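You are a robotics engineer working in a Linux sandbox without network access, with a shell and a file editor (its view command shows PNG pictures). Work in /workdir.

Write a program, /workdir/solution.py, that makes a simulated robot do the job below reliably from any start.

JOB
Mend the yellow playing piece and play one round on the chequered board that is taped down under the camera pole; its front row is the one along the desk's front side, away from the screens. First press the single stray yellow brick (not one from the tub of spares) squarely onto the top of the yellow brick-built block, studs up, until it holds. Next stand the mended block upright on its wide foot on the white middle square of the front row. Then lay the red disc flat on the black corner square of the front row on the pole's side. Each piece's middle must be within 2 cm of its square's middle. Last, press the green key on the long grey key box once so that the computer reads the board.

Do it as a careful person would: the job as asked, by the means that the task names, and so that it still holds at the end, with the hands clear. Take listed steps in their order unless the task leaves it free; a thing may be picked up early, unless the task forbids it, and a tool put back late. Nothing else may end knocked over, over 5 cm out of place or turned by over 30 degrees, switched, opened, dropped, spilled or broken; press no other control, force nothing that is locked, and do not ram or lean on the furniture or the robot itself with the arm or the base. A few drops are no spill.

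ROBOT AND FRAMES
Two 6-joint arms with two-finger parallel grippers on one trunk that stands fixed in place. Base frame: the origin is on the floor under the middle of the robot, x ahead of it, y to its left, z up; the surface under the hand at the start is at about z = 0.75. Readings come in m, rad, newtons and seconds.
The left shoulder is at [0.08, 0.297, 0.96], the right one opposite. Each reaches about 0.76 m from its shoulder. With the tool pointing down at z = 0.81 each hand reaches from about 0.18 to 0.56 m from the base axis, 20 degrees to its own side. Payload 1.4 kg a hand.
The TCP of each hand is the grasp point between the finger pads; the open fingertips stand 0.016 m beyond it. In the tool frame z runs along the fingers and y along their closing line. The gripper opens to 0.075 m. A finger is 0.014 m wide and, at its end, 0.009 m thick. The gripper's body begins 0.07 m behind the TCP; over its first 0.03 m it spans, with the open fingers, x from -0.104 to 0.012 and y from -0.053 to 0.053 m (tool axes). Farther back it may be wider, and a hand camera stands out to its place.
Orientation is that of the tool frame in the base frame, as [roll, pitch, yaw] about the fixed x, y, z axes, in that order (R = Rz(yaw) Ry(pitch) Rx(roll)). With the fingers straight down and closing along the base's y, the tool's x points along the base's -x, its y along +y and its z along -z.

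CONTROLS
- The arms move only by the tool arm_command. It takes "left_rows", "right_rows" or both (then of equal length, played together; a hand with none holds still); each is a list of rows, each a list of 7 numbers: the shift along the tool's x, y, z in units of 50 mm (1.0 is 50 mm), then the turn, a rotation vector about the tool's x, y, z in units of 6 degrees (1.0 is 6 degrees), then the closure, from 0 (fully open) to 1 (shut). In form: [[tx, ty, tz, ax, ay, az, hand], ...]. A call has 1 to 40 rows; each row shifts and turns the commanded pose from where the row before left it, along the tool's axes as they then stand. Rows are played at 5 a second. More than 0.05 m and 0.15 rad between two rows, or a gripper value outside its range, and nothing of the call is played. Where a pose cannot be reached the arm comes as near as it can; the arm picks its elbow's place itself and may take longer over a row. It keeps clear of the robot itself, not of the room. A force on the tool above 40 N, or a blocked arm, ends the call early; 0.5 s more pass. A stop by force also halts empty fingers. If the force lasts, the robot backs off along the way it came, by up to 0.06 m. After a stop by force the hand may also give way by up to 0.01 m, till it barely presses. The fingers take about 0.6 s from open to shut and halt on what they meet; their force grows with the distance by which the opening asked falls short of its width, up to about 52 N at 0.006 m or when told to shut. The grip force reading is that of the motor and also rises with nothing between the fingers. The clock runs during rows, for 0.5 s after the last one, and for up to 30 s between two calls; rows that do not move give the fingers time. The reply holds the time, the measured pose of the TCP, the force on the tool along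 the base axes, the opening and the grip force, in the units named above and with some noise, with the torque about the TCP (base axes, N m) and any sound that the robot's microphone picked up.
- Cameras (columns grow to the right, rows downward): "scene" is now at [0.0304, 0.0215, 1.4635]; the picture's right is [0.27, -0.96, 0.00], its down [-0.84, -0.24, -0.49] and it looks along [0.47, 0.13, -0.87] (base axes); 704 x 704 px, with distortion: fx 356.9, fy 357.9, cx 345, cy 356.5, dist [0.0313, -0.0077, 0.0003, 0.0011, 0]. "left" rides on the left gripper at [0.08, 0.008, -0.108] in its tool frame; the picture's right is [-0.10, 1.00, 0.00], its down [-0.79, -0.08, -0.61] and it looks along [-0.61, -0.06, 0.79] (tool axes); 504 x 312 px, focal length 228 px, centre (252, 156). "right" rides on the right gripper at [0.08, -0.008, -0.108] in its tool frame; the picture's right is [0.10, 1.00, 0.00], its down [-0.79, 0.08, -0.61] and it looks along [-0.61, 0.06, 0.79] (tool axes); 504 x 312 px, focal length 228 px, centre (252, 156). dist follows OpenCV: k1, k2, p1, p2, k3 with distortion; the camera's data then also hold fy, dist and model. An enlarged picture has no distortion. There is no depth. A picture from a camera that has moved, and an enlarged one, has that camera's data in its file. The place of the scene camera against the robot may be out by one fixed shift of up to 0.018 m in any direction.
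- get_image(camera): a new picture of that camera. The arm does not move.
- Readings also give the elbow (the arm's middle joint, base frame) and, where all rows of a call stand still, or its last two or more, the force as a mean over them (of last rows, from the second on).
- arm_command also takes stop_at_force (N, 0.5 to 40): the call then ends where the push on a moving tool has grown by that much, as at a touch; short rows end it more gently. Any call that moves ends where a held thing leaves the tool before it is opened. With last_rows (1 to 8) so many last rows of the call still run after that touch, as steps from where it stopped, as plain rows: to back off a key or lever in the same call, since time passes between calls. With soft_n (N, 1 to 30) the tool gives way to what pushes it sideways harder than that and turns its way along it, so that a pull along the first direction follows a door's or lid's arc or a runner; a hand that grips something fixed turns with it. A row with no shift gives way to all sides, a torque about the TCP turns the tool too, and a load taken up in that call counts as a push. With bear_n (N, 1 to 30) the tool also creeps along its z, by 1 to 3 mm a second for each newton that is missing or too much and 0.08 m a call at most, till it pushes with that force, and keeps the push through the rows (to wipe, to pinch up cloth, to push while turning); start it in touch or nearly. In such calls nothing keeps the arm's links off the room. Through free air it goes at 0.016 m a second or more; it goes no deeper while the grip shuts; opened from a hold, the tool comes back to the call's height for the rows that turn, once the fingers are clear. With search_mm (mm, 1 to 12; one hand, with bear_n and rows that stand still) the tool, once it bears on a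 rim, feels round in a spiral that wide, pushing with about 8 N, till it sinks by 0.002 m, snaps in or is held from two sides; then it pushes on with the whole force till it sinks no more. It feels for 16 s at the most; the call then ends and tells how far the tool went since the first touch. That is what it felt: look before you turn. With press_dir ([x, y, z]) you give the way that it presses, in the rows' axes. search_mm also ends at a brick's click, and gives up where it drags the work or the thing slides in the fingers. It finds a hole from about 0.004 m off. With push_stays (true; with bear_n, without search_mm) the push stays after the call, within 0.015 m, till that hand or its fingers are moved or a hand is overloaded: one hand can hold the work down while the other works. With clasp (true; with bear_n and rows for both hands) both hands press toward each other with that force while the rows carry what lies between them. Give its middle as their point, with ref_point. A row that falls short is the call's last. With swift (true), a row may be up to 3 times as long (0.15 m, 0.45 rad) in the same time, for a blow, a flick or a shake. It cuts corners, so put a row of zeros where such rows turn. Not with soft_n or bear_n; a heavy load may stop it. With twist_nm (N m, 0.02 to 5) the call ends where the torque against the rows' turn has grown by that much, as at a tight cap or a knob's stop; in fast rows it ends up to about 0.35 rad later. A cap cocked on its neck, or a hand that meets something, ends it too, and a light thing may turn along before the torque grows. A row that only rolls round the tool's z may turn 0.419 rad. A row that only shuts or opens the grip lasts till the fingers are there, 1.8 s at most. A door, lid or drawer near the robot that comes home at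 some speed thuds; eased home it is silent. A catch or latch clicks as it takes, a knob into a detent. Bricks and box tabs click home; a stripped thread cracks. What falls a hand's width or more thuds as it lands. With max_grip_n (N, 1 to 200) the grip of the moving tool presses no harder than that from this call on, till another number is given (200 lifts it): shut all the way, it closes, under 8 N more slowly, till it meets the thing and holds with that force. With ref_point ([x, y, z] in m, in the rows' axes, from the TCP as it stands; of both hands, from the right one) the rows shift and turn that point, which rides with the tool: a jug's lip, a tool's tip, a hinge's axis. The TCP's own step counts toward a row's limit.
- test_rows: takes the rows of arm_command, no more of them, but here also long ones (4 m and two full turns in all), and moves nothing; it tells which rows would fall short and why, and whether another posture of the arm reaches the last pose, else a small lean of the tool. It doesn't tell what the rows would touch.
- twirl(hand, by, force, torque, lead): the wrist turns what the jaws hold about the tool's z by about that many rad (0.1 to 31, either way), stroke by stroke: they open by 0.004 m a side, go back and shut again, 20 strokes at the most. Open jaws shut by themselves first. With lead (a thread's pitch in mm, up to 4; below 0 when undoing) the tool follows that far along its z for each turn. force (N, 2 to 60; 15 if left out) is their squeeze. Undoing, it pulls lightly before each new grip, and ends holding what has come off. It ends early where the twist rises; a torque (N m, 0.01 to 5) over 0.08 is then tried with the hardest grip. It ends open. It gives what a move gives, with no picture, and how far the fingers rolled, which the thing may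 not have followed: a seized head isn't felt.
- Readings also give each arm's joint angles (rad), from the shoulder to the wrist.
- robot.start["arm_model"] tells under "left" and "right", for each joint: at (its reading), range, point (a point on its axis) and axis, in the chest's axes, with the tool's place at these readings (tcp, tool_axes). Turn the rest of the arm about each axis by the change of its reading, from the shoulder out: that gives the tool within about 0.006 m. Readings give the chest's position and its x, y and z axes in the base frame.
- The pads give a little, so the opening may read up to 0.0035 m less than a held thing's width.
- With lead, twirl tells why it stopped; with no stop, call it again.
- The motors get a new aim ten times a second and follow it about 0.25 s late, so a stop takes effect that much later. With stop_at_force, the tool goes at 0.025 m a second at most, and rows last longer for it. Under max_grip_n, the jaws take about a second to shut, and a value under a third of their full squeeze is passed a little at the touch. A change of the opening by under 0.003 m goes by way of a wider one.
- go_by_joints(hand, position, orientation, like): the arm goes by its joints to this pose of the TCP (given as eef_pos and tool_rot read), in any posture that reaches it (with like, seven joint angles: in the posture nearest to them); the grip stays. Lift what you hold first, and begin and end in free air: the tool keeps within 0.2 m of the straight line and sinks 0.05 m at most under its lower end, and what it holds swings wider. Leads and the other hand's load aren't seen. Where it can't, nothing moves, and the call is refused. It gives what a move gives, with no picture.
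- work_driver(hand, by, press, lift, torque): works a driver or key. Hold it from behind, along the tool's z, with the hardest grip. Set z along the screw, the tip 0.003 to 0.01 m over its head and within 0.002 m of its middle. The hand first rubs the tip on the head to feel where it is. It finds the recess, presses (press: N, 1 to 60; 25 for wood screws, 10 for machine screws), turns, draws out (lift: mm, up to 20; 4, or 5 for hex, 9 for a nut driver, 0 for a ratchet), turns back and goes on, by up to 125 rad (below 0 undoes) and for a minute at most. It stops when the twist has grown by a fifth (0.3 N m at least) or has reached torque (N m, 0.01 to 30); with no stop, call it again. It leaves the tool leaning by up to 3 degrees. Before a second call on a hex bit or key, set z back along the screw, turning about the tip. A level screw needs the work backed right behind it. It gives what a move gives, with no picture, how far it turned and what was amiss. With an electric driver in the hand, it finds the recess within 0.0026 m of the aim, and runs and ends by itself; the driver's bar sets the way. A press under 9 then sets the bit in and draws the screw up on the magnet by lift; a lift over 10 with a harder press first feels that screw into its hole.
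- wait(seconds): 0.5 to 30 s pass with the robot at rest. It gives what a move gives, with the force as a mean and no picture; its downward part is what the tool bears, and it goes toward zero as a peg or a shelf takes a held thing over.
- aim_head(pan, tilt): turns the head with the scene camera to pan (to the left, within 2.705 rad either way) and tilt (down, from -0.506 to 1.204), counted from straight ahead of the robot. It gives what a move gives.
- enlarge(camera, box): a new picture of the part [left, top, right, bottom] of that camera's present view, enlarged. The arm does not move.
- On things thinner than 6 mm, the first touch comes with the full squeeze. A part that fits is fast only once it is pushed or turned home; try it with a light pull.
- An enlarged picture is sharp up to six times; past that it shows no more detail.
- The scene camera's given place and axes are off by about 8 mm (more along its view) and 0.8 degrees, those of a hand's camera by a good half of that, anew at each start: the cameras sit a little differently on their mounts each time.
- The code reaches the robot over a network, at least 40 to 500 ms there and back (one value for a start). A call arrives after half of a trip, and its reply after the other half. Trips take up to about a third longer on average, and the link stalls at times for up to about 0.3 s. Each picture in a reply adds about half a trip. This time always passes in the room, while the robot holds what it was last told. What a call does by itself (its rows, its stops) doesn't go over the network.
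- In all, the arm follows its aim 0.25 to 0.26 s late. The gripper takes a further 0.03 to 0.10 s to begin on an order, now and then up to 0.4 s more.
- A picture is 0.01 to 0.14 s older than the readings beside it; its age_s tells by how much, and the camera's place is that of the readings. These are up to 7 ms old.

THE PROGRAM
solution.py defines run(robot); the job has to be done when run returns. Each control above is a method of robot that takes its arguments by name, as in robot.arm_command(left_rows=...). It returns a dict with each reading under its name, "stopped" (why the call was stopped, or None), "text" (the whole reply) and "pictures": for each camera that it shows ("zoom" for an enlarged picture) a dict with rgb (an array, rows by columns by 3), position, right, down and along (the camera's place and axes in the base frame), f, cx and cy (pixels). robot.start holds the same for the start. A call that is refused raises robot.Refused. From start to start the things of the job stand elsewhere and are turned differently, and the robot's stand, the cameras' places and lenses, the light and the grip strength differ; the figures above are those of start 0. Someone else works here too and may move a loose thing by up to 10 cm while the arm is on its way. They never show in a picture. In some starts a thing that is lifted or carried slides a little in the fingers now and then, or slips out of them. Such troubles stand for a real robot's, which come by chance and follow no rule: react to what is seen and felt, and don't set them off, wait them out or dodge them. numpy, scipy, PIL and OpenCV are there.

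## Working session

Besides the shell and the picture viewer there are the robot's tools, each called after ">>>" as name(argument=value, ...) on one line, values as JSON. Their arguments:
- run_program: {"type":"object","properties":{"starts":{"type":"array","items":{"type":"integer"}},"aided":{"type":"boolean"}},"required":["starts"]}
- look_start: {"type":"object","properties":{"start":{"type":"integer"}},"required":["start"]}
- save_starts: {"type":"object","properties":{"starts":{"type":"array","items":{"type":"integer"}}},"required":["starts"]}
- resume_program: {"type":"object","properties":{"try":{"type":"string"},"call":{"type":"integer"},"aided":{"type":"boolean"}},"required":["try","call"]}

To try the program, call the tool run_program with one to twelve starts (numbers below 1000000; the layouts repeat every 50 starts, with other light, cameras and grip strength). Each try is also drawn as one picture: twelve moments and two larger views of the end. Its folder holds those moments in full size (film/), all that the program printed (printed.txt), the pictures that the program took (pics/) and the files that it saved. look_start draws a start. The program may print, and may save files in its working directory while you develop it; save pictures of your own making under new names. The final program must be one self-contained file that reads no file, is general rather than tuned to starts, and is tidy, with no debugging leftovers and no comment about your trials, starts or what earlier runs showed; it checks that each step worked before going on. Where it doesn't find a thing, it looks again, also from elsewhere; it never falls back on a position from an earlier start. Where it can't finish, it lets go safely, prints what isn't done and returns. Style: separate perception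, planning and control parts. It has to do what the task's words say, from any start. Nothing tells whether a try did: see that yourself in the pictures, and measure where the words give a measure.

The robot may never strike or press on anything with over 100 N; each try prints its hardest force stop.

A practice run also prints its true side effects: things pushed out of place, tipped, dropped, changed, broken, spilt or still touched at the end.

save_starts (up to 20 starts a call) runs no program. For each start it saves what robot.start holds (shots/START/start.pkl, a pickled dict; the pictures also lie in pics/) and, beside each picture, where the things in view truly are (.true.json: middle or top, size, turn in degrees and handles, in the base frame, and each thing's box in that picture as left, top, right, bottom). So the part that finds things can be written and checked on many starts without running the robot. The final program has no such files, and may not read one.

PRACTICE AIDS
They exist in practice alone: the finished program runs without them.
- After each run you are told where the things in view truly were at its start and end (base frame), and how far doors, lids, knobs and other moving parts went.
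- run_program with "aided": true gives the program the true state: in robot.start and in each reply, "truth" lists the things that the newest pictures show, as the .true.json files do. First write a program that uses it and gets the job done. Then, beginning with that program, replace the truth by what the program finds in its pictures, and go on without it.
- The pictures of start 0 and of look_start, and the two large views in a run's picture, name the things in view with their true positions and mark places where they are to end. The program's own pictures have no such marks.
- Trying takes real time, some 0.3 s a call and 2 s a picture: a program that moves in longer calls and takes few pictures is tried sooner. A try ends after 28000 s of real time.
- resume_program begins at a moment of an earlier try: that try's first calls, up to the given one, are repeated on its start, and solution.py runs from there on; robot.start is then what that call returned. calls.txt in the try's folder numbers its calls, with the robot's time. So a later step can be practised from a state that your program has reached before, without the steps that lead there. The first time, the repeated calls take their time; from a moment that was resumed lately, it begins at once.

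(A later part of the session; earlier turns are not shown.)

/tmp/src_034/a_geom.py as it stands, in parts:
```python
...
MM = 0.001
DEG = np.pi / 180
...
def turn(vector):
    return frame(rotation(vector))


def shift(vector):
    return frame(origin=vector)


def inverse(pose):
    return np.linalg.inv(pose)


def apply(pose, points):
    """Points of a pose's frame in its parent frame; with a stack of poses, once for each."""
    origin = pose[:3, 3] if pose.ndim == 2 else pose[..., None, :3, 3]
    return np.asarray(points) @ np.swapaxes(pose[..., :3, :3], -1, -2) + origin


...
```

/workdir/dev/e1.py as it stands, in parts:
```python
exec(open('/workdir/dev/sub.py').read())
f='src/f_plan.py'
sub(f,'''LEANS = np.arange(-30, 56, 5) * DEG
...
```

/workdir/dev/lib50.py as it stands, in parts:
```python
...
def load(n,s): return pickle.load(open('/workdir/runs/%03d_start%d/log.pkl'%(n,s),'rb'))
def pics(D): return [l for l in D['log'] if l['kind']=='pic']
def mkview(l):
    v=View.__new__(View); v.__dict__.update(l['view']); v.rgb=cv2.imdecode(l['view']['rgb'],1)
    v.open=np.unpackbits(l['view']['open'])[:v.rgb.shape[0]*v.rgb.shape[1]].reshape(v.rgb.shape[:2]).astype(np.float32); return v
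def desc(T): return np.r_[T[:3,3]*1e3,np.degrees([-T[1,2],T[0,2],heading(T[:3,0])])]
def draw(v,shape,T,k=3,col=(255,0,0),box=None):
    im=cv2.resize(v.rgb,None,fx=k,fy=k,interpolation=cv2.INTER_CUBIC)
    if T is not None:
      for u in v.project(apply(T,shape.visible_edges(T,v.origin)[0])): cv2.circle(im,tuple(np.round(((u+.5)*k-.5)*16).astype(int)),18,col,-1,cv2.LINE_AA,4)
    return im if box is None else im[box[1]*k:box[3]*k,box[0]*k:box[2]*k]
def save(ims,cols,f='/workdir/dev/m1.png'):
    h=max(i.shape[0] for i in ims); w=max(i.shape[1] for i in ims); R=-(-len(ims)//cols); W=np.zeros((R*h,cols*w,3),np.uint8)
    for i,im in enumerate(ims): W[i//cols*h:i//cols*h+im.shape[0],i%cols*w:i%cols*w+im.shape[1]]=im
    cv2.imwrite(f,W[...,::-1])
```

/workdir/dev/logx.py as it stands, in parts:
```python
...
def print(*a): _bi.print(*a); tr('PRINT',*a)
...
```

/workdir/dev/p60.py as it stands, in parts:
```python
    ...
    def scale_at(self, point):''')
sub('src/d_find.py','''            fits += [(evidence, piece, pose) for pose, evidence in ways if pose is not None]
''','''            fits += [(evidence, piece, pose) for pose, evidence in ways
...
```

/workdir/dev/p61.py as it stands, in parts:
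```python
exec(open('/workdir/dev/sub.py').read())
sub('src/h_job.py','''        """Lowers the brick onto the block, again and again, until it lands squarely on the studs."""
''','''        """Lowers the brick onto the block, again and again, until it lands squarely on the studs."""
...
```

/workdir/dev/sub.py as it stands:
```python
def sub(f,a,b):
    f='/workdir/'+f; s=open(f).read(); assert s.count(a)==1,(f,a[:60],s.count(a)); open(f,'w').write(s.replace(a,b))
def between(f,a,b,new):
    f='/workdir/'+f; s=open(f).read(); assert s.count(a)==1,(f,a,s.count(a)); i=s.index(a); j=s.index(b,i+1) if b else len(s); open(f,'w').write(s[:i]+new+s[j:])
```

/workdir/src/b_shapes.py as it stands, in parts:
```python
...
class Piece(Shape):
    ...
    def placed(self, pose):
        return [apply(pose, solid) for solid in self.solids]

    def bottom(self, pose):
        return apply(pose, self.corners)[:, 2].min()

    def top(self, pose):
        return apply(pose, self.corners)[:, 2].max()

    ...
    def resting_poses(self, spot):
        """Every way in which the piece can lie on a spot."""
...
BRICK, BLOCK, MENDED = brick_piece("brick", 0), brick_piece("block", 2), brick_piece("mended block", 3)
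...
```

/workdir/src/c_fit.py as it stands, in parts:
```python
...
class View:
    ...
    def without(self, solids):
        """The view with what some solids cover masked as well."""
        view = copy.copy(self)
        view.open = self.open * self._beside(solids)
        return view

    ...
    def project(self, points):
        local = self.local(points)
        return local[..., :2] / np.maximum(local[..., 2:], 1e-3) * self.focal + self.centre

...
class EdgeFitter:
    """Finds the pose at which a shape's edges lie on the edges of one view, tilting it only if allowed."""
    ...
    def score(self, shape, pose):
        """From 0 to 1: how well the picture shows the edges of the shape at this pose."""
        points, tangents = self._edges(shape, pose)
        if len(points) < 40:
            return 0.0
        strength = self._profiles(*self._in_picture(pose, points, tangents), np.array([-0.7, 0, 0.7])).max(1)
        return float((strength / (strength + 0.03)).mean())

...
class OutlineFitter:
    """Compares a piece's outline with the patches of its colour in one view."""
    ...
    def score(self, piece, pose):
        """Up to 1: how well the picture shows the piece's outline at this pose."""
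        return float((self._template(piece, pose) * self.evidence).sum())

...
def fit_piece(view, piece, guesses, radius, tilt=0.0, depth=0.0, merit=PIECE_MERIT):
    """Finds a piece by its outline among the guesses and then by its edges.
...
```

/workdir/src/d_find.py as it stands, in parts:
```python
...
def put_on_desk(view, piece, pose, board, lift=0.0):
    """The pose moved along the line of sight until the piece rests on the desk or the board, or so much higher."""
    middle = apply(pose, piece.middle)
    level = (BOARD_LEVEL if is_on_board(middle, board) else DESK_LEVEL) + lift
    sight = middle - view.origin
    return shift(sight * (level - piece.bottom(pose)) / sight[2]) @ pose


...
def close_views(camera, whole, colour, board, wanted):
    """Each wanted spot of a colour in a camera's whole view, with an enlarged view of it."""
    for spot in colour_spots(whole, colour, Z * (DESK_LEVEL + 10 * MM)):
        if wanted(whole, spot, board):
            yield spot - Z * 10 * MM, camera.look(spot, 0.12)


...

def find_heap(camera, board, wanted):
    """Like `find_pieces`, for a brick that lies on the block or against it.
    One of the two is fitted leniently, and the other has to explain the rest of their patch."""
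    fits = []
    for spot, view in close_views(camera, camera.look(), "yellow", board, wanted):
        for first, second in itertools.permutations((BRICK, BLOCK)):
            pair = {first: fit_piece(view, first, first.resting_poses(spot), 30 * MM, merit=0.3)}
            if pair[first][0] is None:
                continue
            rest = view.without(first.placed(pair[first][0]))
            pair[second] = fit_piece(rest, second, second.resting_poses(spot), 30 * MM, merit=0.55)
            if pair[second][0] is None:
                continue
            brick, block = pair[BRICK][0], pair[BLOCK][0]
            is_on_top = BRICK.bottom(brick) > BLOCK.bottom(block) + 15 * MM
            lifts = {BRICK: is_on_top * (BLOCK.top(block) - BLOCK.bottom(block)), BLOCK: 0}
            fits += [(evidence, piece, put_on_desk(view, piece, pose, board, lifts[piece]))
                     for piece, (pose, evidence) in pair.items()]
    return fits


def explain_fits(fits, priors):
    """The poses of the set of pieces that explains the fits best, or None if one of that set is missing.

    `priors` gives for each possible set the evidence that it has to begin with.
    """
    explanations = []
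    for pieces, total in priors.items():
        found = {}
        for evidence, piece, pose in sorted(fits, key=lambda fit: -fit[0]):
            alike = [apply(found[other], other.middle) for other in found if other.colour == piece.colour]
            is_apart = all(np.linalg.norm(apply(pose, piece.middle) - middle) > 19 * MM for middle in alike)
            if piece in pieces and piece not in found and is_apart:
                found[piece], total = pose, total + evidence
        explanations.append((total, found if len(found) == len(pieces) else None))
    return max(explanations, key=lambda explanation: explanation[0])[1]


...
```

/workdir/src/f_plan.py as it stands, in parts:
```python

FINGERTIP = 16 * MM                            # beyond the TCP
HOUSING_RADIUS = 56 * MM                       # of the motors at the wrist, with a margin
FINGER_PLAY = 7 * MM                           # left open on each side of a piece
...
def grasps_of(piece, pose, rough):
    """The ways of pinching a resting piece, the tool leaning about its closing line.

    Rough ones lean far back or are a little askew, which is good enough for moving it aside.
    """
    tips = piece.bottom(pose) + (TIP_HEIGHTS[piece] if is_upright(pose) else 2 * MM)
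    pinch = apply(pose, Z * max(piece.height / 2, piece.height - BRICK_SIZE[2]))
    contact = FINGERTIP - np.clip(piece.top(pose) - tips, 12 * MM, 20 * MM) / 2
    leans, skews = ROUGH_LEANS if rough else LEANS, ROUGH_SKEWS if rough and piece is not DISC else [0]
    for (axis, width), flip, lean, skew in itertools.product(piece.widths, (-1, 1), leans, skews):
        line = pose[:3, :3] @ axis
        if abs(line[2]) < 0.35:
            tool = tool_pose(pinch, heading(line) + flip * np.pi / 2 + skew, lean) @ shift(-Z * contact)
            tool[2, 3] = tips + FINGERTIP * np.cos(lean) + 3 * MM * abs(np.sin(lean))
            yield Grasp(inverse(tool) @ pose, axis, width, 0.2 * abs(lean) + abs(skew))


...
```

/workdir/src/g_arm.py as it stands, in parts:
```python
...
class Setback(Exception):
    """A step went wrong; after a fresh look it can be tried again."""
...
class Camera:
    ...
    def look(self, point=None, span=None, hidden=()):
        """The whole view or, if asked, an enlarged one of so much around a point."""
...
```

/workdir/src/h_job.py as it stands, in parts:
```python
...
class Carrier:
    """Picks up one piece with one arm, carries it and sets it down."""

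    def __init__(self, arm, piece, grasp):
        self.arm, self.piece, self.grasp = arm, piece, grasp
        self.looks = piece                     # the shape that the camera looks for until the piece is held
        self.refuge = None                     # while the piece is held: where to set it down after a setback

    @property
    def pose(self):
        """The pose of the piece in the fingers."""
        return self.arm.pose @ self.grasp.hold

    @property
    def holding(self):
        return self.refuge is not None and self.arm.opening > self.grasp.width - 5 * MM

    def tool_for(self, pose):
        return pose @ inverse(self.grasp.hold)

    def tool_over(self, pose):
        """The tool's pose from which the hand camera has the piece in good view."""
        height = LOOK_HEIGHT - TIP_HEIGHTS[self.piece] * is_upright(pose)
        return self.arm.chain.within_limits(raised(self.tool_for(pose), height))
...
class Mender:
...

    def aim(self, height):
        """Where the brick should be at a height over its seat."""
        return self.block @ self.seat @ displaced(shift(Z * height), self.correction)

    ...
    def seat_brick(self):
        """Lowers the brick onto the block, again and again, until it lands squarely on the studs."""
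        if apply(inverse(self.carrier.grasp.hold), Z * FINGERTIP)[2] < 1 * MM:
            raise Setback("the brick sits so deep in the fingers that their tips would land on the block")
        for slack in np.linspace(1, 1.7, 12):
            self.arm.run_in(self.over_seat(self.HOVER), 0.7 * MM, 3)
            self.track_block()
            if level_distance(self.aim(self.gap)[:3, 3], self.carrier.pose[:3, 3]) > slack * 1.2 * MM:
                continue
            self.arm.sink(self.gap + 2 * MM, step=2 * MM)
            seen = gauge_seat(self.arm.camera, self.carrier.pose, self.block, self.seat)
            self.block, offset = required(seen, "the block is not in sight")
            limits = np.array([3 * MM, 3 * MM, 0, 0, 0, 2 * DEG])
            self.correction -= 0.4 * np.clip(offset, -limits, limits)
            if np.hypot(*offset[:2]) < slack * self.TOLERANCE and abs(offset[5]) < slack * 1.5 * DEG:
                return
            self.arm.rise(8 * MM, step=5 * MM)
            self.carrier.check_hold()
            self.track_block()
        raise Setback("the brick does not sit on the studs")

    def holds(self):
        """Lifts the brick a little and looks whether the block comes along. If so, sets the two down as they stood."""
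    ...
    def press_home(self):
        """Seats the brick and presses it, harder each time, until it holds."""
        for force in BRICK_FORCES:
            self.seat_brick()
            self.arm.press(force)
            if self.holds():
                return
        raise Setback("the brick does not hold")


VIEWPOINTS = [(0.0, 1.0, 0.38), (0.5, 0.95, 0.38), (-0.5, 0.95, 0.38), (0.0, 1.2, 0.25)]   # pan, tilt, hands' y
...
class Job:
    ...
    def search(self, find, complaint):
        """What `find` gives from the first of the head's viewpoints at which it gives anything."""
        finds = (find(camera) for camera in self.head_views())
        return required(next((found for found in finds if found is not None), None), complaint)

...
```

```bash
cd /workdir; grep -n -A48 "INJECT heap" runs/061_start36/trace.txt | grep -v "^.*  m[0-9]" | cut -c1-150; grep -n "find_heap" runs/061_start36/trace.txt | head -24 | cut -c1-150; echo; grep -n -B22 -A3 "passed its limit" runs/061_start29/trace.txt | cut -c1-150 | head -50;  grep -n -B12 -A2 "left the tool" runs/061_start1/trace.txt | cut -c1-130 | head -20
```

```text
51:PRINT INJECT heap6,3,2,20
56-PRINT Setback: injected
58- p24 find_pieces BRICK NONE ['0.56', '0.53', '0.63', '0.67']
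59- p24 find_pieces e66 o0.87 up1.0 BLOCK 0.53 [371.1 152.3 744.1   0.   -0.   64.3]
60- p24 find_pieces MENDED NONE ['0.47', '0.41', '0.44', '0.44']
61- p25 find_pieces DISC NONE []
62- p26 find_pieces e73 o0.94 up1.0 DISC 0.89 [ 273.3 -157.6  759.6    0.    -0.    -0. ]
63-explain_fits None
65-explain_fits None
67-explain_fits None
69-explain_fits None
71-explain_fits None
74-explain_fits None
76-explain_fits None
78-explain_fits None
80-explain_fits None
82- p36 find_pieces BRICK NONE ['0.55', '0.56', '0.45', '0.67']
83- p36 find_pieces e66 o0.83 up1.0 BLOCK 0.54 [369.  155.5 747.4   0.   -0.   64.6]
84- p36 find_pieces MENDED NONE ['0.48', '0.43', '0.44', '0.46']
85- p37 find_pieces DISC NONE []
86- p38 find_pieces DISC NONE []
87- p39 find_pieces e76 o0.96 up1.0 DISC 0.88 [ 272.2 -153.4  758.9    0.    -0.     0. ]
88-explain_fits None
89- p41 find_pieces BRICK NONE ['0.56', '0.53', '0.52', '0.42']
90- p41 find_pieces e71 o0.84 up1.0 BLOCK 0.54 [369.8 147.9 741.9  -0.   -0.   64.4]
91- p41 find_pieces MENDED NONE ['0.50', '0.42', '0.39', '0.42']
92- p42 find_pieces e67 o0.97 up1.0 DISC 0.87 [ 271.9 -163.1  759.1    0.    -0.     0. ]
93-explain_fits None
96- p44 find_pieces BRICK NONE ['0.54', '0.57', '0.65', '0.67']
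97- p44 find_pieces BLOCK NONE ['0.49', '0.53', '0.43', '0.50']
98- p44 find_pieces MENDED NONE ['0.48', '0.43', '0.40', '0.47']
99- p45 find_pieces e77 o0.96 up1.0 DISC 0.88 [ 273.8 -154.9  758.3    0.    -0.     0. ]
103: p47 find_heap e7 o0.57 up1.0 BRICK 0.56 [365.7 156.9 739.8  -0.   -0.   64.1]
104: p47 find_heap BLOCK NONE ['0.48', '0.55', '0.50', '0.54']
105: p47 find_heap e68 o0.85 up1.0 BLOCK 0.53 [371.1 152.4 744.1   0.   -0.   64.4]
106: p47 find_heap BRICK NONE ['0.24', '0.21', '0.12', '0.32']
108: p49 find_heap e8 o0.58 up1.0 BRICK 0.56 [364.4 160.  741.4  -0.   -0.   64.3]
109: p49 find_heap BLOCK NONE ['0.47', '0.54', '0.48', '0.49']
110: p49 find_heap e57 o0.83 up1.0 BLOCK 0.53 [370.1 155.9 745.1   0.   -0.   64.6]
111: p49 find_heap BRICK NONE ['0.38', '0.37', '0.40', '0.41']
113: p51 find_heap e8 o0.56 up1.0 BRICK 0.56 [364.  152.2 738.7  -0.   -0.   64.3]
114: p51 find_heap BLOCK NONE ['0.57', '0.43', '0.42', '0.43']
115: p51 find_heap e68 o0.86 up1.0 BLOCK 0.54 [369.9 147.9 741.8  -0.   -0.   64.4]
116: p51 find_heap BRICK NONE ['0.50', '0.00', '0.17', '0.34']
120: p53 find_heap e7 o0.57 up1.0 BRICK 0.55 [366.  159.  741.7  -0.   -0.   64.3]
121: p53 find_heap BLOCK NONE ['0.41', '0.45', '0.51', '0.48']
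122: p53 find_heap e55 o0.84 up1.0 BLOCK 0.52 [371.9 154.9 744.5   0.   -0.   64.5]
123: p53 find_heap BRICK NONE ['0.22', '0.19', '0.39', '0.36']
174: p79 find_heap e8 o0.55 up1.0 BRICK 0.57 [363.9 155.9 744.   -0.   -0.   64.4]
175: p79 find_heap BLOCK NONE ['0.39', '0.54', '0.51', '0.50']
176: p79 find_heap e64 o0.83 up1.0 BLOCK 0.53 [370.6 152.2 745.3   0.   -0.   64.4]
177: p79 find_heap BRICK NONE ['0.26', '0.19', '0.11', '0.37']
179: p81 find_heap e8 o0.56 up1.0 BRICK 0.56 [363.6 159.6 743.1  -0.   -0.   64.2]
180: p81 find_heap BLOCK NONE ['0.56', '0.45', '0.46', '0.51']
181: p81 find_heap e55 o0.82 up1.0 BLOCK 0.53 [369.7 155.6 746.    0.    0.   64.6]
182: p81 find_heap BRICK NONE ['0.34', '0.36', '0.47', '0.52']

107-  m100 l travel<park t163 [261.8 377.5 967.9] F0.6 op23.5   
108- p28 find_pieces e109 o0.92 up-1.0 BRICK 0.93 [321.7 161.5 753.2   0.1   0.1  42.4]
109- p28 find_pieces BLOCK NONE ['0.42', '0.34', '0.42', '0.45']
110- p28 find_pieces MENDED NONE ['0.37', '0.45', '0.38', '0.31']
111- p29 find_pieces BRICK NONE ['0.57', '0.61', '0.64', '0.61']
112- p29 find_pieces e225 o0.94 up1.0 BLOCK 0.73 [300.6  49.6 750.4  -0.    0.  112.8]
113- p29 find_pieces e112 o0.84 up1.0 MENDED 0.65 [302.5  49.7 736.8  -0.   -0.  112.2]
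114- p30 find_pieces DISC NONE []
115- p31 find_pieces e72 o0.93 up1.0 DISC 0.90 [355.8 -54.  758.1   0.   -0.    0. ]
116-explain_fits block [300.7  49.6 750.    0.    0.  112.8]; brick [318.4 159.8 761.4   0.1   0.1  42.4]; disc [359.4 -54.7 750.   -0.    0.    0. ]
117-plan_transfer brick left m-0.16 w32 hold [  0.  -43.8  90. ] goal [329.1 165.4 760.1  37.3 -40.8 132.4]
118-  m108 l travel<sight t181 [314.6 165.9 824.4] F1.8 op45.5   
119- p33 sight_piece e41 o0.71 up-1.0 BRICK 0.93 [316.6 158.3 753.8  -0.7  -6.5  46.5]
120-  m111 l straddle<grip t184 [309.  163.7 816.2] F0.1 op45.5   
121-  m112 l descend<run_in t186 [312.9 162.5 776.5] F3.6 op45.5   
122-  m113 l descend<run_in t189 [312.4 164.3 771. ] F3.0 op45.5   
123- p34 track_piece e26 o0.63 up-1.0 BRICK 0.92 [320.9 159.7 753.    0.4  -6.   45.9]
124-  m115 l descend<run_in t192 [317.7 165.3 770.7] F2.9 op45.5   
125- p35 track_piece e30 o0.65 up-1.0 BRICK 0.90 [321.2 158.8 753.4   0.8  -5.9  45.5]
126-  m117 l sink<straddle t194 [317.  165.4 760.3] F12.2 op45.1   
127- p36 track_piece e18 o0.73 up-1.0 BRICK 0.90 [321.7 159.2 753.    0.6  -5.8  46.5]
128-  m119 l sink<straddle t196 [316.9 165.6 759.9] F18.9 op45.1   
129:  m120 l set_opening<grip t197 [316.7 163.2 760.5] F18.4 op37.6 stopped in row 1 (left hand): the force on the tool passed its limit at 40 N (the 
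130:PRINT Setback: stopped in row 1 (left hand): the force on the tool passed its limit at 40 N (the readings are from after the stop); the commanded 
131-  m121 l set_opening<let_go t198 [316.8 163.1 760.5] F0.2 op46.6   
132-  m122 l rise<recover t201 [312.6 164.9 822.8] F-3.7 op46.6   
133-  m123 l travel<park t209 [258.6 377.1 970.5] F-2.3 op46.6   
263- p81 gauge_hold edges DISC 0.74 [301.5 121.2 789.4   0.7   0.7   0.2]
264-gauge_hold [ -1.5  -0.1 -16.    0.   19.4 104.1]
265-  m239 l travel<carry_over t428 [480.4 106.6 806.5] F0.5 op48.3   
266- p82 gauge_hold edges DISC 0.75 [478.6 102.9 789.4   0.6  -0.2 -15.2]
267-gauge_hold [ -1.9   0.2 -17.4  -0.   19.7 104.1]
268- p83 place board BOARD 0.91 [539.1 163.6 754.3  -0.6   0.8  -0.1]
269-  m242 l descend<run_in t434 [483.8 108.2 803.6] F0.8 op48.3   
270-  m243 l descend<run_in t436 [480.7 106.6 799.2] F1.0 op48.3   
271- p84 place board BOARD 0.90 [538.  161.2 754.1  -0.5   0.9  -0.4]
272-  m245 l descend<run_in t442 [480.6 104.5 801. ] F1.0 op48.3   
273- p85 gauge_hold edges DISC 0.77 [478.6 101.  784.4   0.3   0.7 -15.3]
274-gauge_hold [ -2.1   0.2 -17.   -0.   20.2 104.1]
275:  m247 l descend<run_in t445 [481.  102.9 781.1] F1.8 op36.4 stopped in row 8 (left hand): the held thing left the tool; the c
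276:PRINT Setback: stopped in row 8 (left hand): the held thing left the tool; the commanded pose is now the measured one
277-  m248 l rise<give_up t447 [479.3 104.7 799.7] F-2.0 op1.0   
278-  m249 l rise<release t449 [477.2 104.7 857.7] F-1.1 op1.0   
```

```bash
cd /workdir; cat > dev/t72.py <<'EOF'
import glob,re,os
n=0
for d in sorted(glob.glob('/workdir/runs/0[2-6]*_start*')):
    if not os.path.exists(d+'/trace.txt'): continue
    T=open(d+'/trace.txt').read().split('\n'); n+=1
    for i,t in enumerate(T):
        if t.startswith('  m') and 'left the tool' in t or t.startswith('PRINT') and 'slipped out' in t:
            g=[x for x in T[:i] if 'gauge_hold edges' in x]
            hs=[x[11:] for x in T[:i] if x.startswith('gauge_hold [')]
            print(d[-12:], g[-1].split()[3] if g else '?', t[:75].strip(), '|', hs[-1] if hs else '')
print(n)
EOF
python3 dev/t72.py; python3 dev/w.py 61:36 24,36,41,44,47,53 3 1.6 n
```

```text
/030_start36 MENDED m134 l rise<pick_up t260 [ 269.6 -155.1  800.8] F-4.0 op36.3 stopped in r | [  1.7   0.1 -35.1  -0.   -0.8  90. ]
/031_start14 DISC m145 l travel<carry_over t246 [437.   25.9 808.8] F-1.4 op36.1 stopped in | [ -5.4   0.1 -13.4   0.   25.5  32.8]
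/033_start63 DISC m132 r travel<carry_over t217 [221.3 -59.7 811.5] F-0.9 op36.5 stopped in | [  2.1  -0.2 -16.6  -0.  -20.9 -76. ]
/033_start65 DISC m139 l place<work_on t231 [526.   65.8 789.5] F0.2 op36.7 stopped in row | [ -4.7   0.4 -15.6   0.   29.7  63.7]
/040_start12 DISC m160 r travel<carry_over t320 [413.3 -70.6 805.7] F-2.0 op36.4 stopped in | [ -2.3   0.2 -16.1  -0.   19.5 -90. ]
058_start190 DISC m129 l descend<run_in t246 [530.3  51.7 810.6] F1.4 op36.6 stopped in row | [ -4.5   0.2 -18.5  -0.   24.2  62.4]
059_start119 DISC m182 r descend<run_in t266 [529.4   7.2 817.3] F-0.4 op37.0 stopped in ro | [ -8.7  -1.1 -17.5  -0.   32.8 -64.7]
s/061_start1 DISC m247 l descend<run_in t445 [481.  102.9 781.1] F1.8 op36.4 stopped in row | [ -2.1   0.2 -17.   -0.   20.2 104.1]
234
```

View /workdir/dev/m1.png

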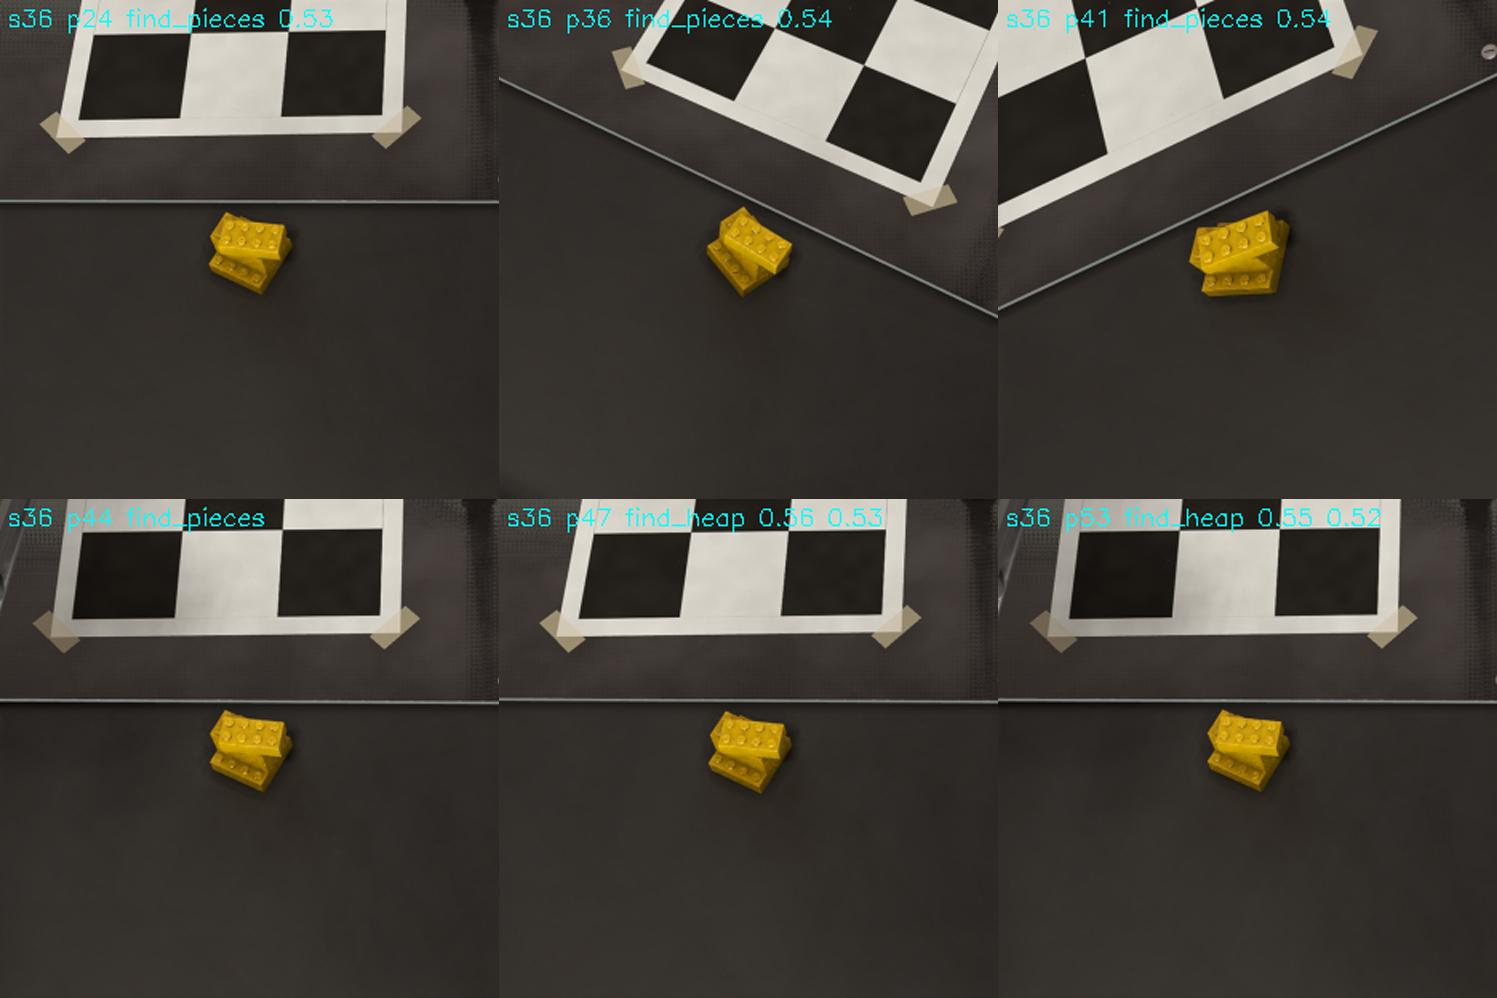

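```bash
cd /workdir; grep -l "INJECT heap" runs/*/trace.txt | while read f; do echo $f $(grep "INJECT heap" $f) $(grep -c find_heap $f) $(tail -2 $f | head -1 | cut -c1-60); done; cat > dev/t73.py <<'EOF'
import sys; sys.path.insert(0,'/workdir/dev')
from lib50 import *
import time
ims=[]
for spec in sys.argv[1:]:
    n,s=map(int,spec.split(':')); D=load(n,s); P=pics(D)
    L=[l for l in P if l['tag']=='find_heap' and l['calls']][:4]
    for l in L:
        v=mkview(l); c=[c for c in l['calls'] if c[1]=='BLOCK'][0]; guesses=c[2][0]
        spot=np.r_[apply(guesses[0],BLOCK.middle)[:2],0.75]
        blk,e=fit_piece(v,BLOCK,guesses,30*MM,merit=0.3)
        if blk is None: print(spec,l['i'],'no block'); continue
        t=time.time()
        sc,br=EdgeFitter(v,may_tilt=False).search(BRICK,[blk@shift(Z*BLOCK.height)@turn(Z*a*DEG) for a in range(0,180,4)],15*MM,8)
        b2,e2=fit_piece(v.without(BRICK.placed(br)),BLOCK,guesses,30*MM,merit=0.55)
        print(spec,l['i'],'blk',desc(blk),'brick %.2f'%sc,desc(br),'o%.2f'%OutlineFitter(v,'yellow',spot).score(BRICK,br),'again',None if b2 is None else desc(b2),'%.0f'%e2,'%.1fs'%(time.time()-t))
        u=v.project(br[:3,3]).astype(int); ims.append(draw(v,BRICK,br,2,box=(max(u[0]-80,0),max(u[1]-80,0),u[0]+80,u[1]+80)))
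save(ims,6)
EOF
python3 dev/t73.py 61:36
```

```text
runs/041_start1/trace.txt PRINT INJECT heap0,4,5,25 0 PRINT Not done: press the brick onto the block; stand the bl
runs/041_start14/trace.txt PRINT INJECT heap0,11,5,0 0 PRINT Not done: stand the block on its square; lay the disc
runs/041_start20/trace.txt PRINT INJECT heap20,0,5,10 0 PRINT Not done: stand the block on its square; lay the disc
runs/041_start22/trace.txt PRINT INJECT heap0,-12,5,0 0 PRINT Not done: stand the block on its square; lay the disc
runs/041_start29/trace.txt PRINT INJECT heap2,0,5,70 0 PRINT Not done: stand the block on its square; lay the disc
runs/041_start5/trace.txt PRINT INJECT heap3,-2,5,8 4 PRINT Not done: stand the block on its square; lay the disc
runs/044_start1/trace.txt PRINT INJECT heap0,4,5,25 16 PRINT Not done: stand the block on its square; lay the disc
runs/044_start20/trace.txt PRINT INJECT heap20,0,5,10 0 PRINT Not done: stand the block on its square; lay the disc
runs/061_start36/trace.txt PRINT INJECT heap6,3,2,20 176 PRINT Not done: press the brick onto the block; stand the bl
61:36 47 blk [371.08 152.44 744.14   0.    -0.    64.38] brick 0.65 [368.36 147.19 768.82   0.     0.    84.17] o0.30 again [371.   152.42 744.26   0.    -0.    64.39] 192 0.9s
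61:36 49 blk [370.07 155.88 745.12   0.    -0.    64.56] brick 0.65 [366.49 150.09 771.38  -0.     0.    84.27] o0.40 again [370.68 156.12 743.66   0.    -0.    64.55] 166 0.8s
61:36 51 blk [369.87 147.93 741.76  -0.    -0.    64.41] brick 0.68 [366.72 142.77 767.72   0.    -0.    84.26] o0.32 again [369.79 147.87 741.97  -0.    -0.    64.51] 185 1.1s
61:36 53 blk [371.94 154.87 744.54   0.    -0.    64.45] brick 0.65 [368.89 149.45 770.16   0.    -0.    84.02] o0.33 again [372.09 154.97 744.17   0.    -0.    64.54] 192 1.2s
```

```bash
cd /workdir; cp -r src old/src_061; cat dev/sub.py; python3 - <<'EOF'
exec(open('/workdir/dev/sub.py').read())
s=open('src/d_find.py').read()
a=s.index('def find_heap'); b=s.index('def explain_fits')
new='''def fit_pair(view, first, second, spot):
    """The pose and the evidence for each of two pieces that share a patch, or None.
    The first is fitted leniently, and the second has to explain the rest of the patch."""
    rough = fit_piece(view, first, first.resting_poses(spot), 30 * MM, merit=0.3)
    if rough[0] is None:
        return None
    rest = fit_piece(view.without(first.placed(rough[0])), second, second.resting_poses(spot), 30 * MM, merit=0.55)
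    return None if rest[0] is None else {first: rough, second: rest}


def fit_perched(view, spot):
    """Like `fit_pair`, for a brick on top of the block. It adds little to the outline and is found by its edges."""
    block, evidence = fit_piece(view, BLOCK, BLOCK.resting_poses(spot), 30 * MM, merit=0.3)
    if block is None:
        return None
    guesses = [block @ shift(Z * BLOCK.height) @ turn(Z * yaw) for yaw in np.arange(0, 180, 4) * DEG]
    _, brick = EdgeFitter(view, may_tilt=False).search(BRICK, guesses, 15 * MM, tries=8)
    rest = fit_piece(view.without(BRICK.placed(brick)), BLOCK, BLOCK.resting_poses(spot), 30 * MM, merit=0.55)
    return {BRICK: (brick, rest[1] - evidence), BLOCK: rest} if rest[1] > evidence else None


def find_heap(camera, board, wanted):
    """Like `find_pieces`, for a brick that lies on the block or against it."""
    fits = []
    for spot, view in close_views(camera, camera.look(), "yellow", board, wanted):
        pairs = fit_pair(view, BRICK, BLOCK, spot), fit_pair(view, BLOCK, BRICK, spot), fit_perched(view, spot)
        for pair in filter(None, pairs):
            brick, block = pair[BRICK][0], pair[BLOCK][0]
            is_on_top = BRICK.bottom(brick) > BLOCK.bottom(block) + 15 * MM
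            lifts = {BRICK: is_on_top * (BLOCK.top(block) - BLOCK.bottom(block)), BLOCK: 0}
            fits += [(evidence, piece, put_on_desk(view, piece, pose, board, lifts[piece]))
                     for piece, (pose, evidence) in pair.items()]
    return fits


'''
open('src/d_find.py','w').write(s[:a]+new+s[b:])
sub('src/f_plan.py','''FINGERTIP = 16 * MM                            # beyond the TCP
''','''FINGERTIP, FINGER_WIDTH = 16 * MM, 14 * MM     # the tip lies so far beyond the TCP
''')
sub('src/f_plan.py','''    Rough ones lean far back or are a little askew, which is good enough for moving it aside.
    """
''','''    Rough ones lean far back or are a little askew, which is good enough for moving it aside.
    A brick that is to be pressed home is held so high that no corner of a fingertip can land on the block.
    """
''')
sub('src/f_plan.py','''    leans, skews = ROUGH''','''    corner = FINGER_WIDTH / 2 if piece is BRICK and not rough else 3 * MM
    leans, skews = ROUGH''')
sub('src/f_plan.py',"+ 3 * MM * abs(np.sin(lean))","+ corner * abs(np.sin(lean))")
sub('src/h_job.py','''        if apply(inverse(self.carrier.grasp.hold), Z * FINGERTIP)[2] < 1 * MM:
            raise Setback("the brick sits so deep in the fingers that their tips would land on the block")
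''','')
sub('src/h_job.py','''    def aim(self, height):
        """Where the brick''','''    @property
    def tip_height(self):
        """The height of the fingertips' lowest corner over the brick's underside."""
        corners = Z * FINGERTIP + np.outer([-1, 1], X * FINGER_WIDTH / 2)
        return apply(inverse(self.carrier.grasp.hold), corners)[:, 2].min()

    def aim(self, height):
        """Where the brick''')
sub('src/h_job.py','''            if self.holds():
                return
        raise Setback("the brick does not hold")''','''            if self.holds():
                return
            if self.tip_height < 2 * MM:
                raise Setback("the brick sits so deep in the fingers that their tips bear on the block")
        raise Setback("the brick does not hold")''')
EOF
diff -r old/src_061 src | grep -c '^[<>]'; grep -n -A22 "run 56\|gauge_seat \[" runs/056_start157/trace.txt | sed -n 1,34p | cut -c1-130
cat > dev/t74.py <<'EOF'
import sys; sys.path.insert(0,'/workdir/dev')
from lib50 import *
for spec in sys.argv[1:]:
    n,s=map(int,spec.split(':')); D=load(n,s); P=pics(D)
    L=[l for l in P if l['tag'] in('find_heap','find_pieces') and l['cam']=='scene' and any(f[2]=='BLOCK' for f in l['fits'])][:3]
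    for l in L:
        v=mkview(l); c=[c for c in l['calls'] if c[1]=='BLOCK'][0]; guesses=c[2][0]
        spot=np.r_[apply(guesses[0],BLOCK.middle)[:2],0.75]
        r=fit_perched(v,spot)
        print(spec,l['i'],r and {p.name:(desc(T).round(0),round(e)) for p,(T,e) in r.items()})
EOF
python3 dev/t74.py 61:36 44:1 41:5 41:29 60:3 60:7 60:12 60:15 60:20 60:22 60:26 60:31 60:35 60:38
```

```text
def sub(f,a,b):
    f='/workdir/'+f; s=open(f).read(); assert s.count(a)==1,(f,a[:60],s.count(a)); open(f,'w').write(s.replace(a,b))
def between(f,a,b,new):
    f='/workdir/'+f; s=open(f).read(); assert s.count(a)==1,(f,a,s.count(a)); i=s.index(a); j=s.index(b,i+1) if b else len(s); open(f,'w').write(s[:i]+new+s[j:])
50
56:gauge_seat [ 0.3 -0.1  1.2 -3.9 -0.8  0. ]
57-  m53 l press<press_home t91 [268.2 106.2 800.3] F15.0 op14.4   
58-  m54 l press<press_home t93 [269.6 105.3 802.8] F3.9 op14.4   
59- p25 gauge_hold edges BRICK 0.67 [270.5 102.8 782.7  -4.   -3.4  56.9]
60- p25 gauge_hold BRICK NONE ['0.42']
61-gauge_hold [ -4.6   0.7 -19.7   0.   15.9 180. ]
62-  m56 l rise<holds t96 [267.8 108.1 816.8] F-2.8 op14.4   
63- p26 gauge_hold edges BRICK 0.65 [268.1 105.2 796.2  -4.6  -3.1  57.9]
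64- p26 gauge_hold BRICK NONE ['0.54']
65-gauge_hold [  -4.     0.6  -20.4    0.    15.1 -180. ]
66- p27 track_piece e197 o0.91 up1.0 BLOCK 0.70 [268.  104.1 767.7  -3.    0.4  57.1]
67- p27 track_piece e191 o0.91 up1.0 BLOCK 0.70 [268.  104.1 767.7  -3.    0.4  57.1]
68-  m59 l descend<run_in t100 [269.6 106.4 809.4] F1.6 op14.4   
69-  m60 l sink<touch_down t102 [269.3 105.8 808.3] F1.9 op14.4   
70-  m61 l sink<touch_down t103 [269.1 106.1 807.4] F2.0 op14.4   
71-  m62 l sink<touch_down t105 [269.5 106.1 806.1] F2.0 op14.4   
72-  m63 l sink<touch_down t106 [269.8 105.6 804.9] F1.7 op14.4   
73-  m64 l sink<touch_down t108 [269.9 105.8 804.7] F1.8 op14.4   
74-  m65 l sink<touch_down t109 [268.7 106.2 803.7] F1.8 op14.4   
75-  m66 l sink<touch_down t111 [268.9 106.2 803.2] F2.4 op14.4   
76-  m67 l sink<touch_down t112 [269.2 106.3 802.9] F3.9 op14.4   
77-  m68 l sink<touch_down t114 [269.1 106.1 803. ] F2.0 op14.4   
78-  m69 l set_opening<let_go t115 [269.6 106.1 802.5] F1.9 op23.3   
61:36 7 {'brick': (array([376., 150., 769.,  -0.,  -0.,  64.]), 15), 'block': (array([378., 151., 744.,   0.,  -0.,  64.]), 212)}
61:36 24 {'brick': (array([369., 147., 769.,   0.,  -0.,  84.]), 133), 'block': (array([371., 152., 744.,  -0.,  -0.,  64.]), 199)}
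61:36 36 {'brick': (array([366., 150., 772.,   0.,   0.,  84.]), 137), 'block': (array([369., 156., 747.,   0.,  -0.,  65.]), 203)}
44:1 7 None
44:1 40 {'brick': (array([372., 169., 769.,  -0.,  -0.,  51.]), 181), 'block': (array([368., 170., 748.,  -0.,  -0.,  26.]), 249)}
44:1 45 {'brick': (array([379., 158., 766.,  -0.,  -0.,  51.]), 169), 'block': (array([374., 158., 747.,  -0.,  -0.,  26.]), 233)}
41:5 6 {'brick': (array([475.,   1., 758.,   0.,   0.,  41.]), 16), 'block': (array([473.,   1., 742.,   0.,   0.,  40.]), 216)}
41:5 39 {'brick': (array([ 470.,   -2.,  766.,   -0.,    0., -132.]), 146), 'block': (array([460.,   0., 743.,  -0.,   0.,  41.]), 181)}
41:5 47 {'brick': (array([ 459.,    7.,  758.,   -0.,    0., -139.]), 31), 'block': (array([456.,   6., 742.,   0.,   0.,  41.]), 209)}
41:29 8 None
41:29 22 None
41:29 40 {'brick': (array([288.,  49., 803., -22.,  48., -66.]), 153), 'block': (array([299.,  52., 752.,  -0.,   0., 112.]), 205)}
60:3 8 None
60:3 15 None
60:7 7 None
60:12 7 None
60:12 13 None
60:12 33 {'brick': (array([336.,   2., 776.,  -0.,   0.,  -2.]), 61), 'block': (array([337.,   2., 747.,  -0.,   0.,  -2.]), 180)}
60:15 6 None
60:15 38 None
60:20 7 None
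60:22 8 None
60:22 28 {'brick': (array([ 237.,   78.,  773.,    0.,    0., -174.]), 93), 'block': (array([237.,  78., 742.,   0.,  -0.,   6.]), 193)}
60:22 35 {'brick': (array([236.,  77., 776.,  -0.,   0.,   6.]), 53), 'block': (array([237.,  78., 743.,   0.,   0.,   6.]), 200)}
60:26 7 {'brick': (array([433.,  27., 763.,  -0.,  -0.,  80.]), 14), 'block': (array([430.,  27., 749.,   0.,   0.,  80.]), 235)}
60:31 8 None
60:35 7 None
60:35 29 {'brick': (array([365., -28., 784.,   2.,  53., -94.]), 92), 'block': (array([369., -28., 752.,  -0.,  -0.,  84.]), 156)}
60:38 7 None
60:38 31 None
```

```bash
cd /workdir; python3 - <<'EOF'
exec(open('/workdir/dev/sub.py').read())
between('src/d_find.py','def fit_perched','def find_heap','''def fit_perched(view, spot):
    """Like `fit_pair`, for a brick on top of the block. It adds little to the outline and is found by its edges."""
    standing = list(filter(is_upright, BLOCK.resting_poses(spot)))
    block, evidence = fit_piece(view, BLOCK, standing, 30 * MM, merit=0.3)
    if block is None:
        return None
    guesses = [block @ shift(Z * BLOCK.height) @ turn(Z * yaw) for yaw in np.arange(0, 180, 4) * DEG]
    _, brick = EdgeFitter(view, may_tilt=False).search(BRICK, guesses, 15 * MM, tries=8)
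    rest = fit_piece(view.without(BRICK.placed(brick)), BLOCK, standing, 30 * MM, merit=0.55)
    return {BRICK: (brick, rest[1] - evidence), BLOCK: rest} if rest[1] > 1.25 * max(evidence, 0) else None


''')
EOF
python3 dev/t74.py 61:36 44:1 41:5 41:29 60:26 60:35
python3 dev/mkf.py 24:stop 32:stop 41:stop 11:stop 5:stop 6:stop 42:stop 36:heap6,3,2,20+stop 1:heap-4,-3,2,50+stop 13:heap3,0,2,90+stop 17:heap8,0,2,3+stop 7:stop
```

```text
61:36 7 None
61:36 24 {'brick': (array([369., 147., 769.,   0.,  -0.,  84.]), 133), 'block': (array([371., 152., 744.,  -0.,  -0.,  64.]), 199)}
61:36 36 {'brick': (array([366., 150., 772.,   0.,   0.,  84.]), 137), 'block': (array([369., 156., 747.,   0.,  -0.,  65.]), 203)}
44:1 7 None
44:1 40 {'brick': (array([372., 169., 769.,  -0.,  -0.,  51.]), 181), 'block': (array([368., 170., 748.,  -0.,  -0.,  26.]), 249)}
44:1 45 {'brick': (array([379., 158., 766.,  -0.,  -0.,  51.]), 169), 'block': (array([374., 158., 747.,  -0.,  -0.,  26.]), 233)}
41:5 6 None
41:5 39 {'brick': (array([ 470.,   -2.,  766.,   -0.,    0., -132.]), 146), 'block': (array([460.,   0., 743.,  -0.,   0.,  41.]), 181)}
41:5 47 None
41:29 8 None
41:29 22 None
41:29 40 {'brick': (array([300.,  52., 776.,   0.,   0., 112.]), 95), 'block': (array([300.,  52., 750.,  -0.,  -0., 112.]), 214)}
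60:26 7 None
60:35 7 None
60:35 29 {'brick': (array([367., -28., 782.,  -0.,   0., -96.]), 117), 'block': (array([368., -28., 752.,   0.,   0.,  84.]), 157)}
```

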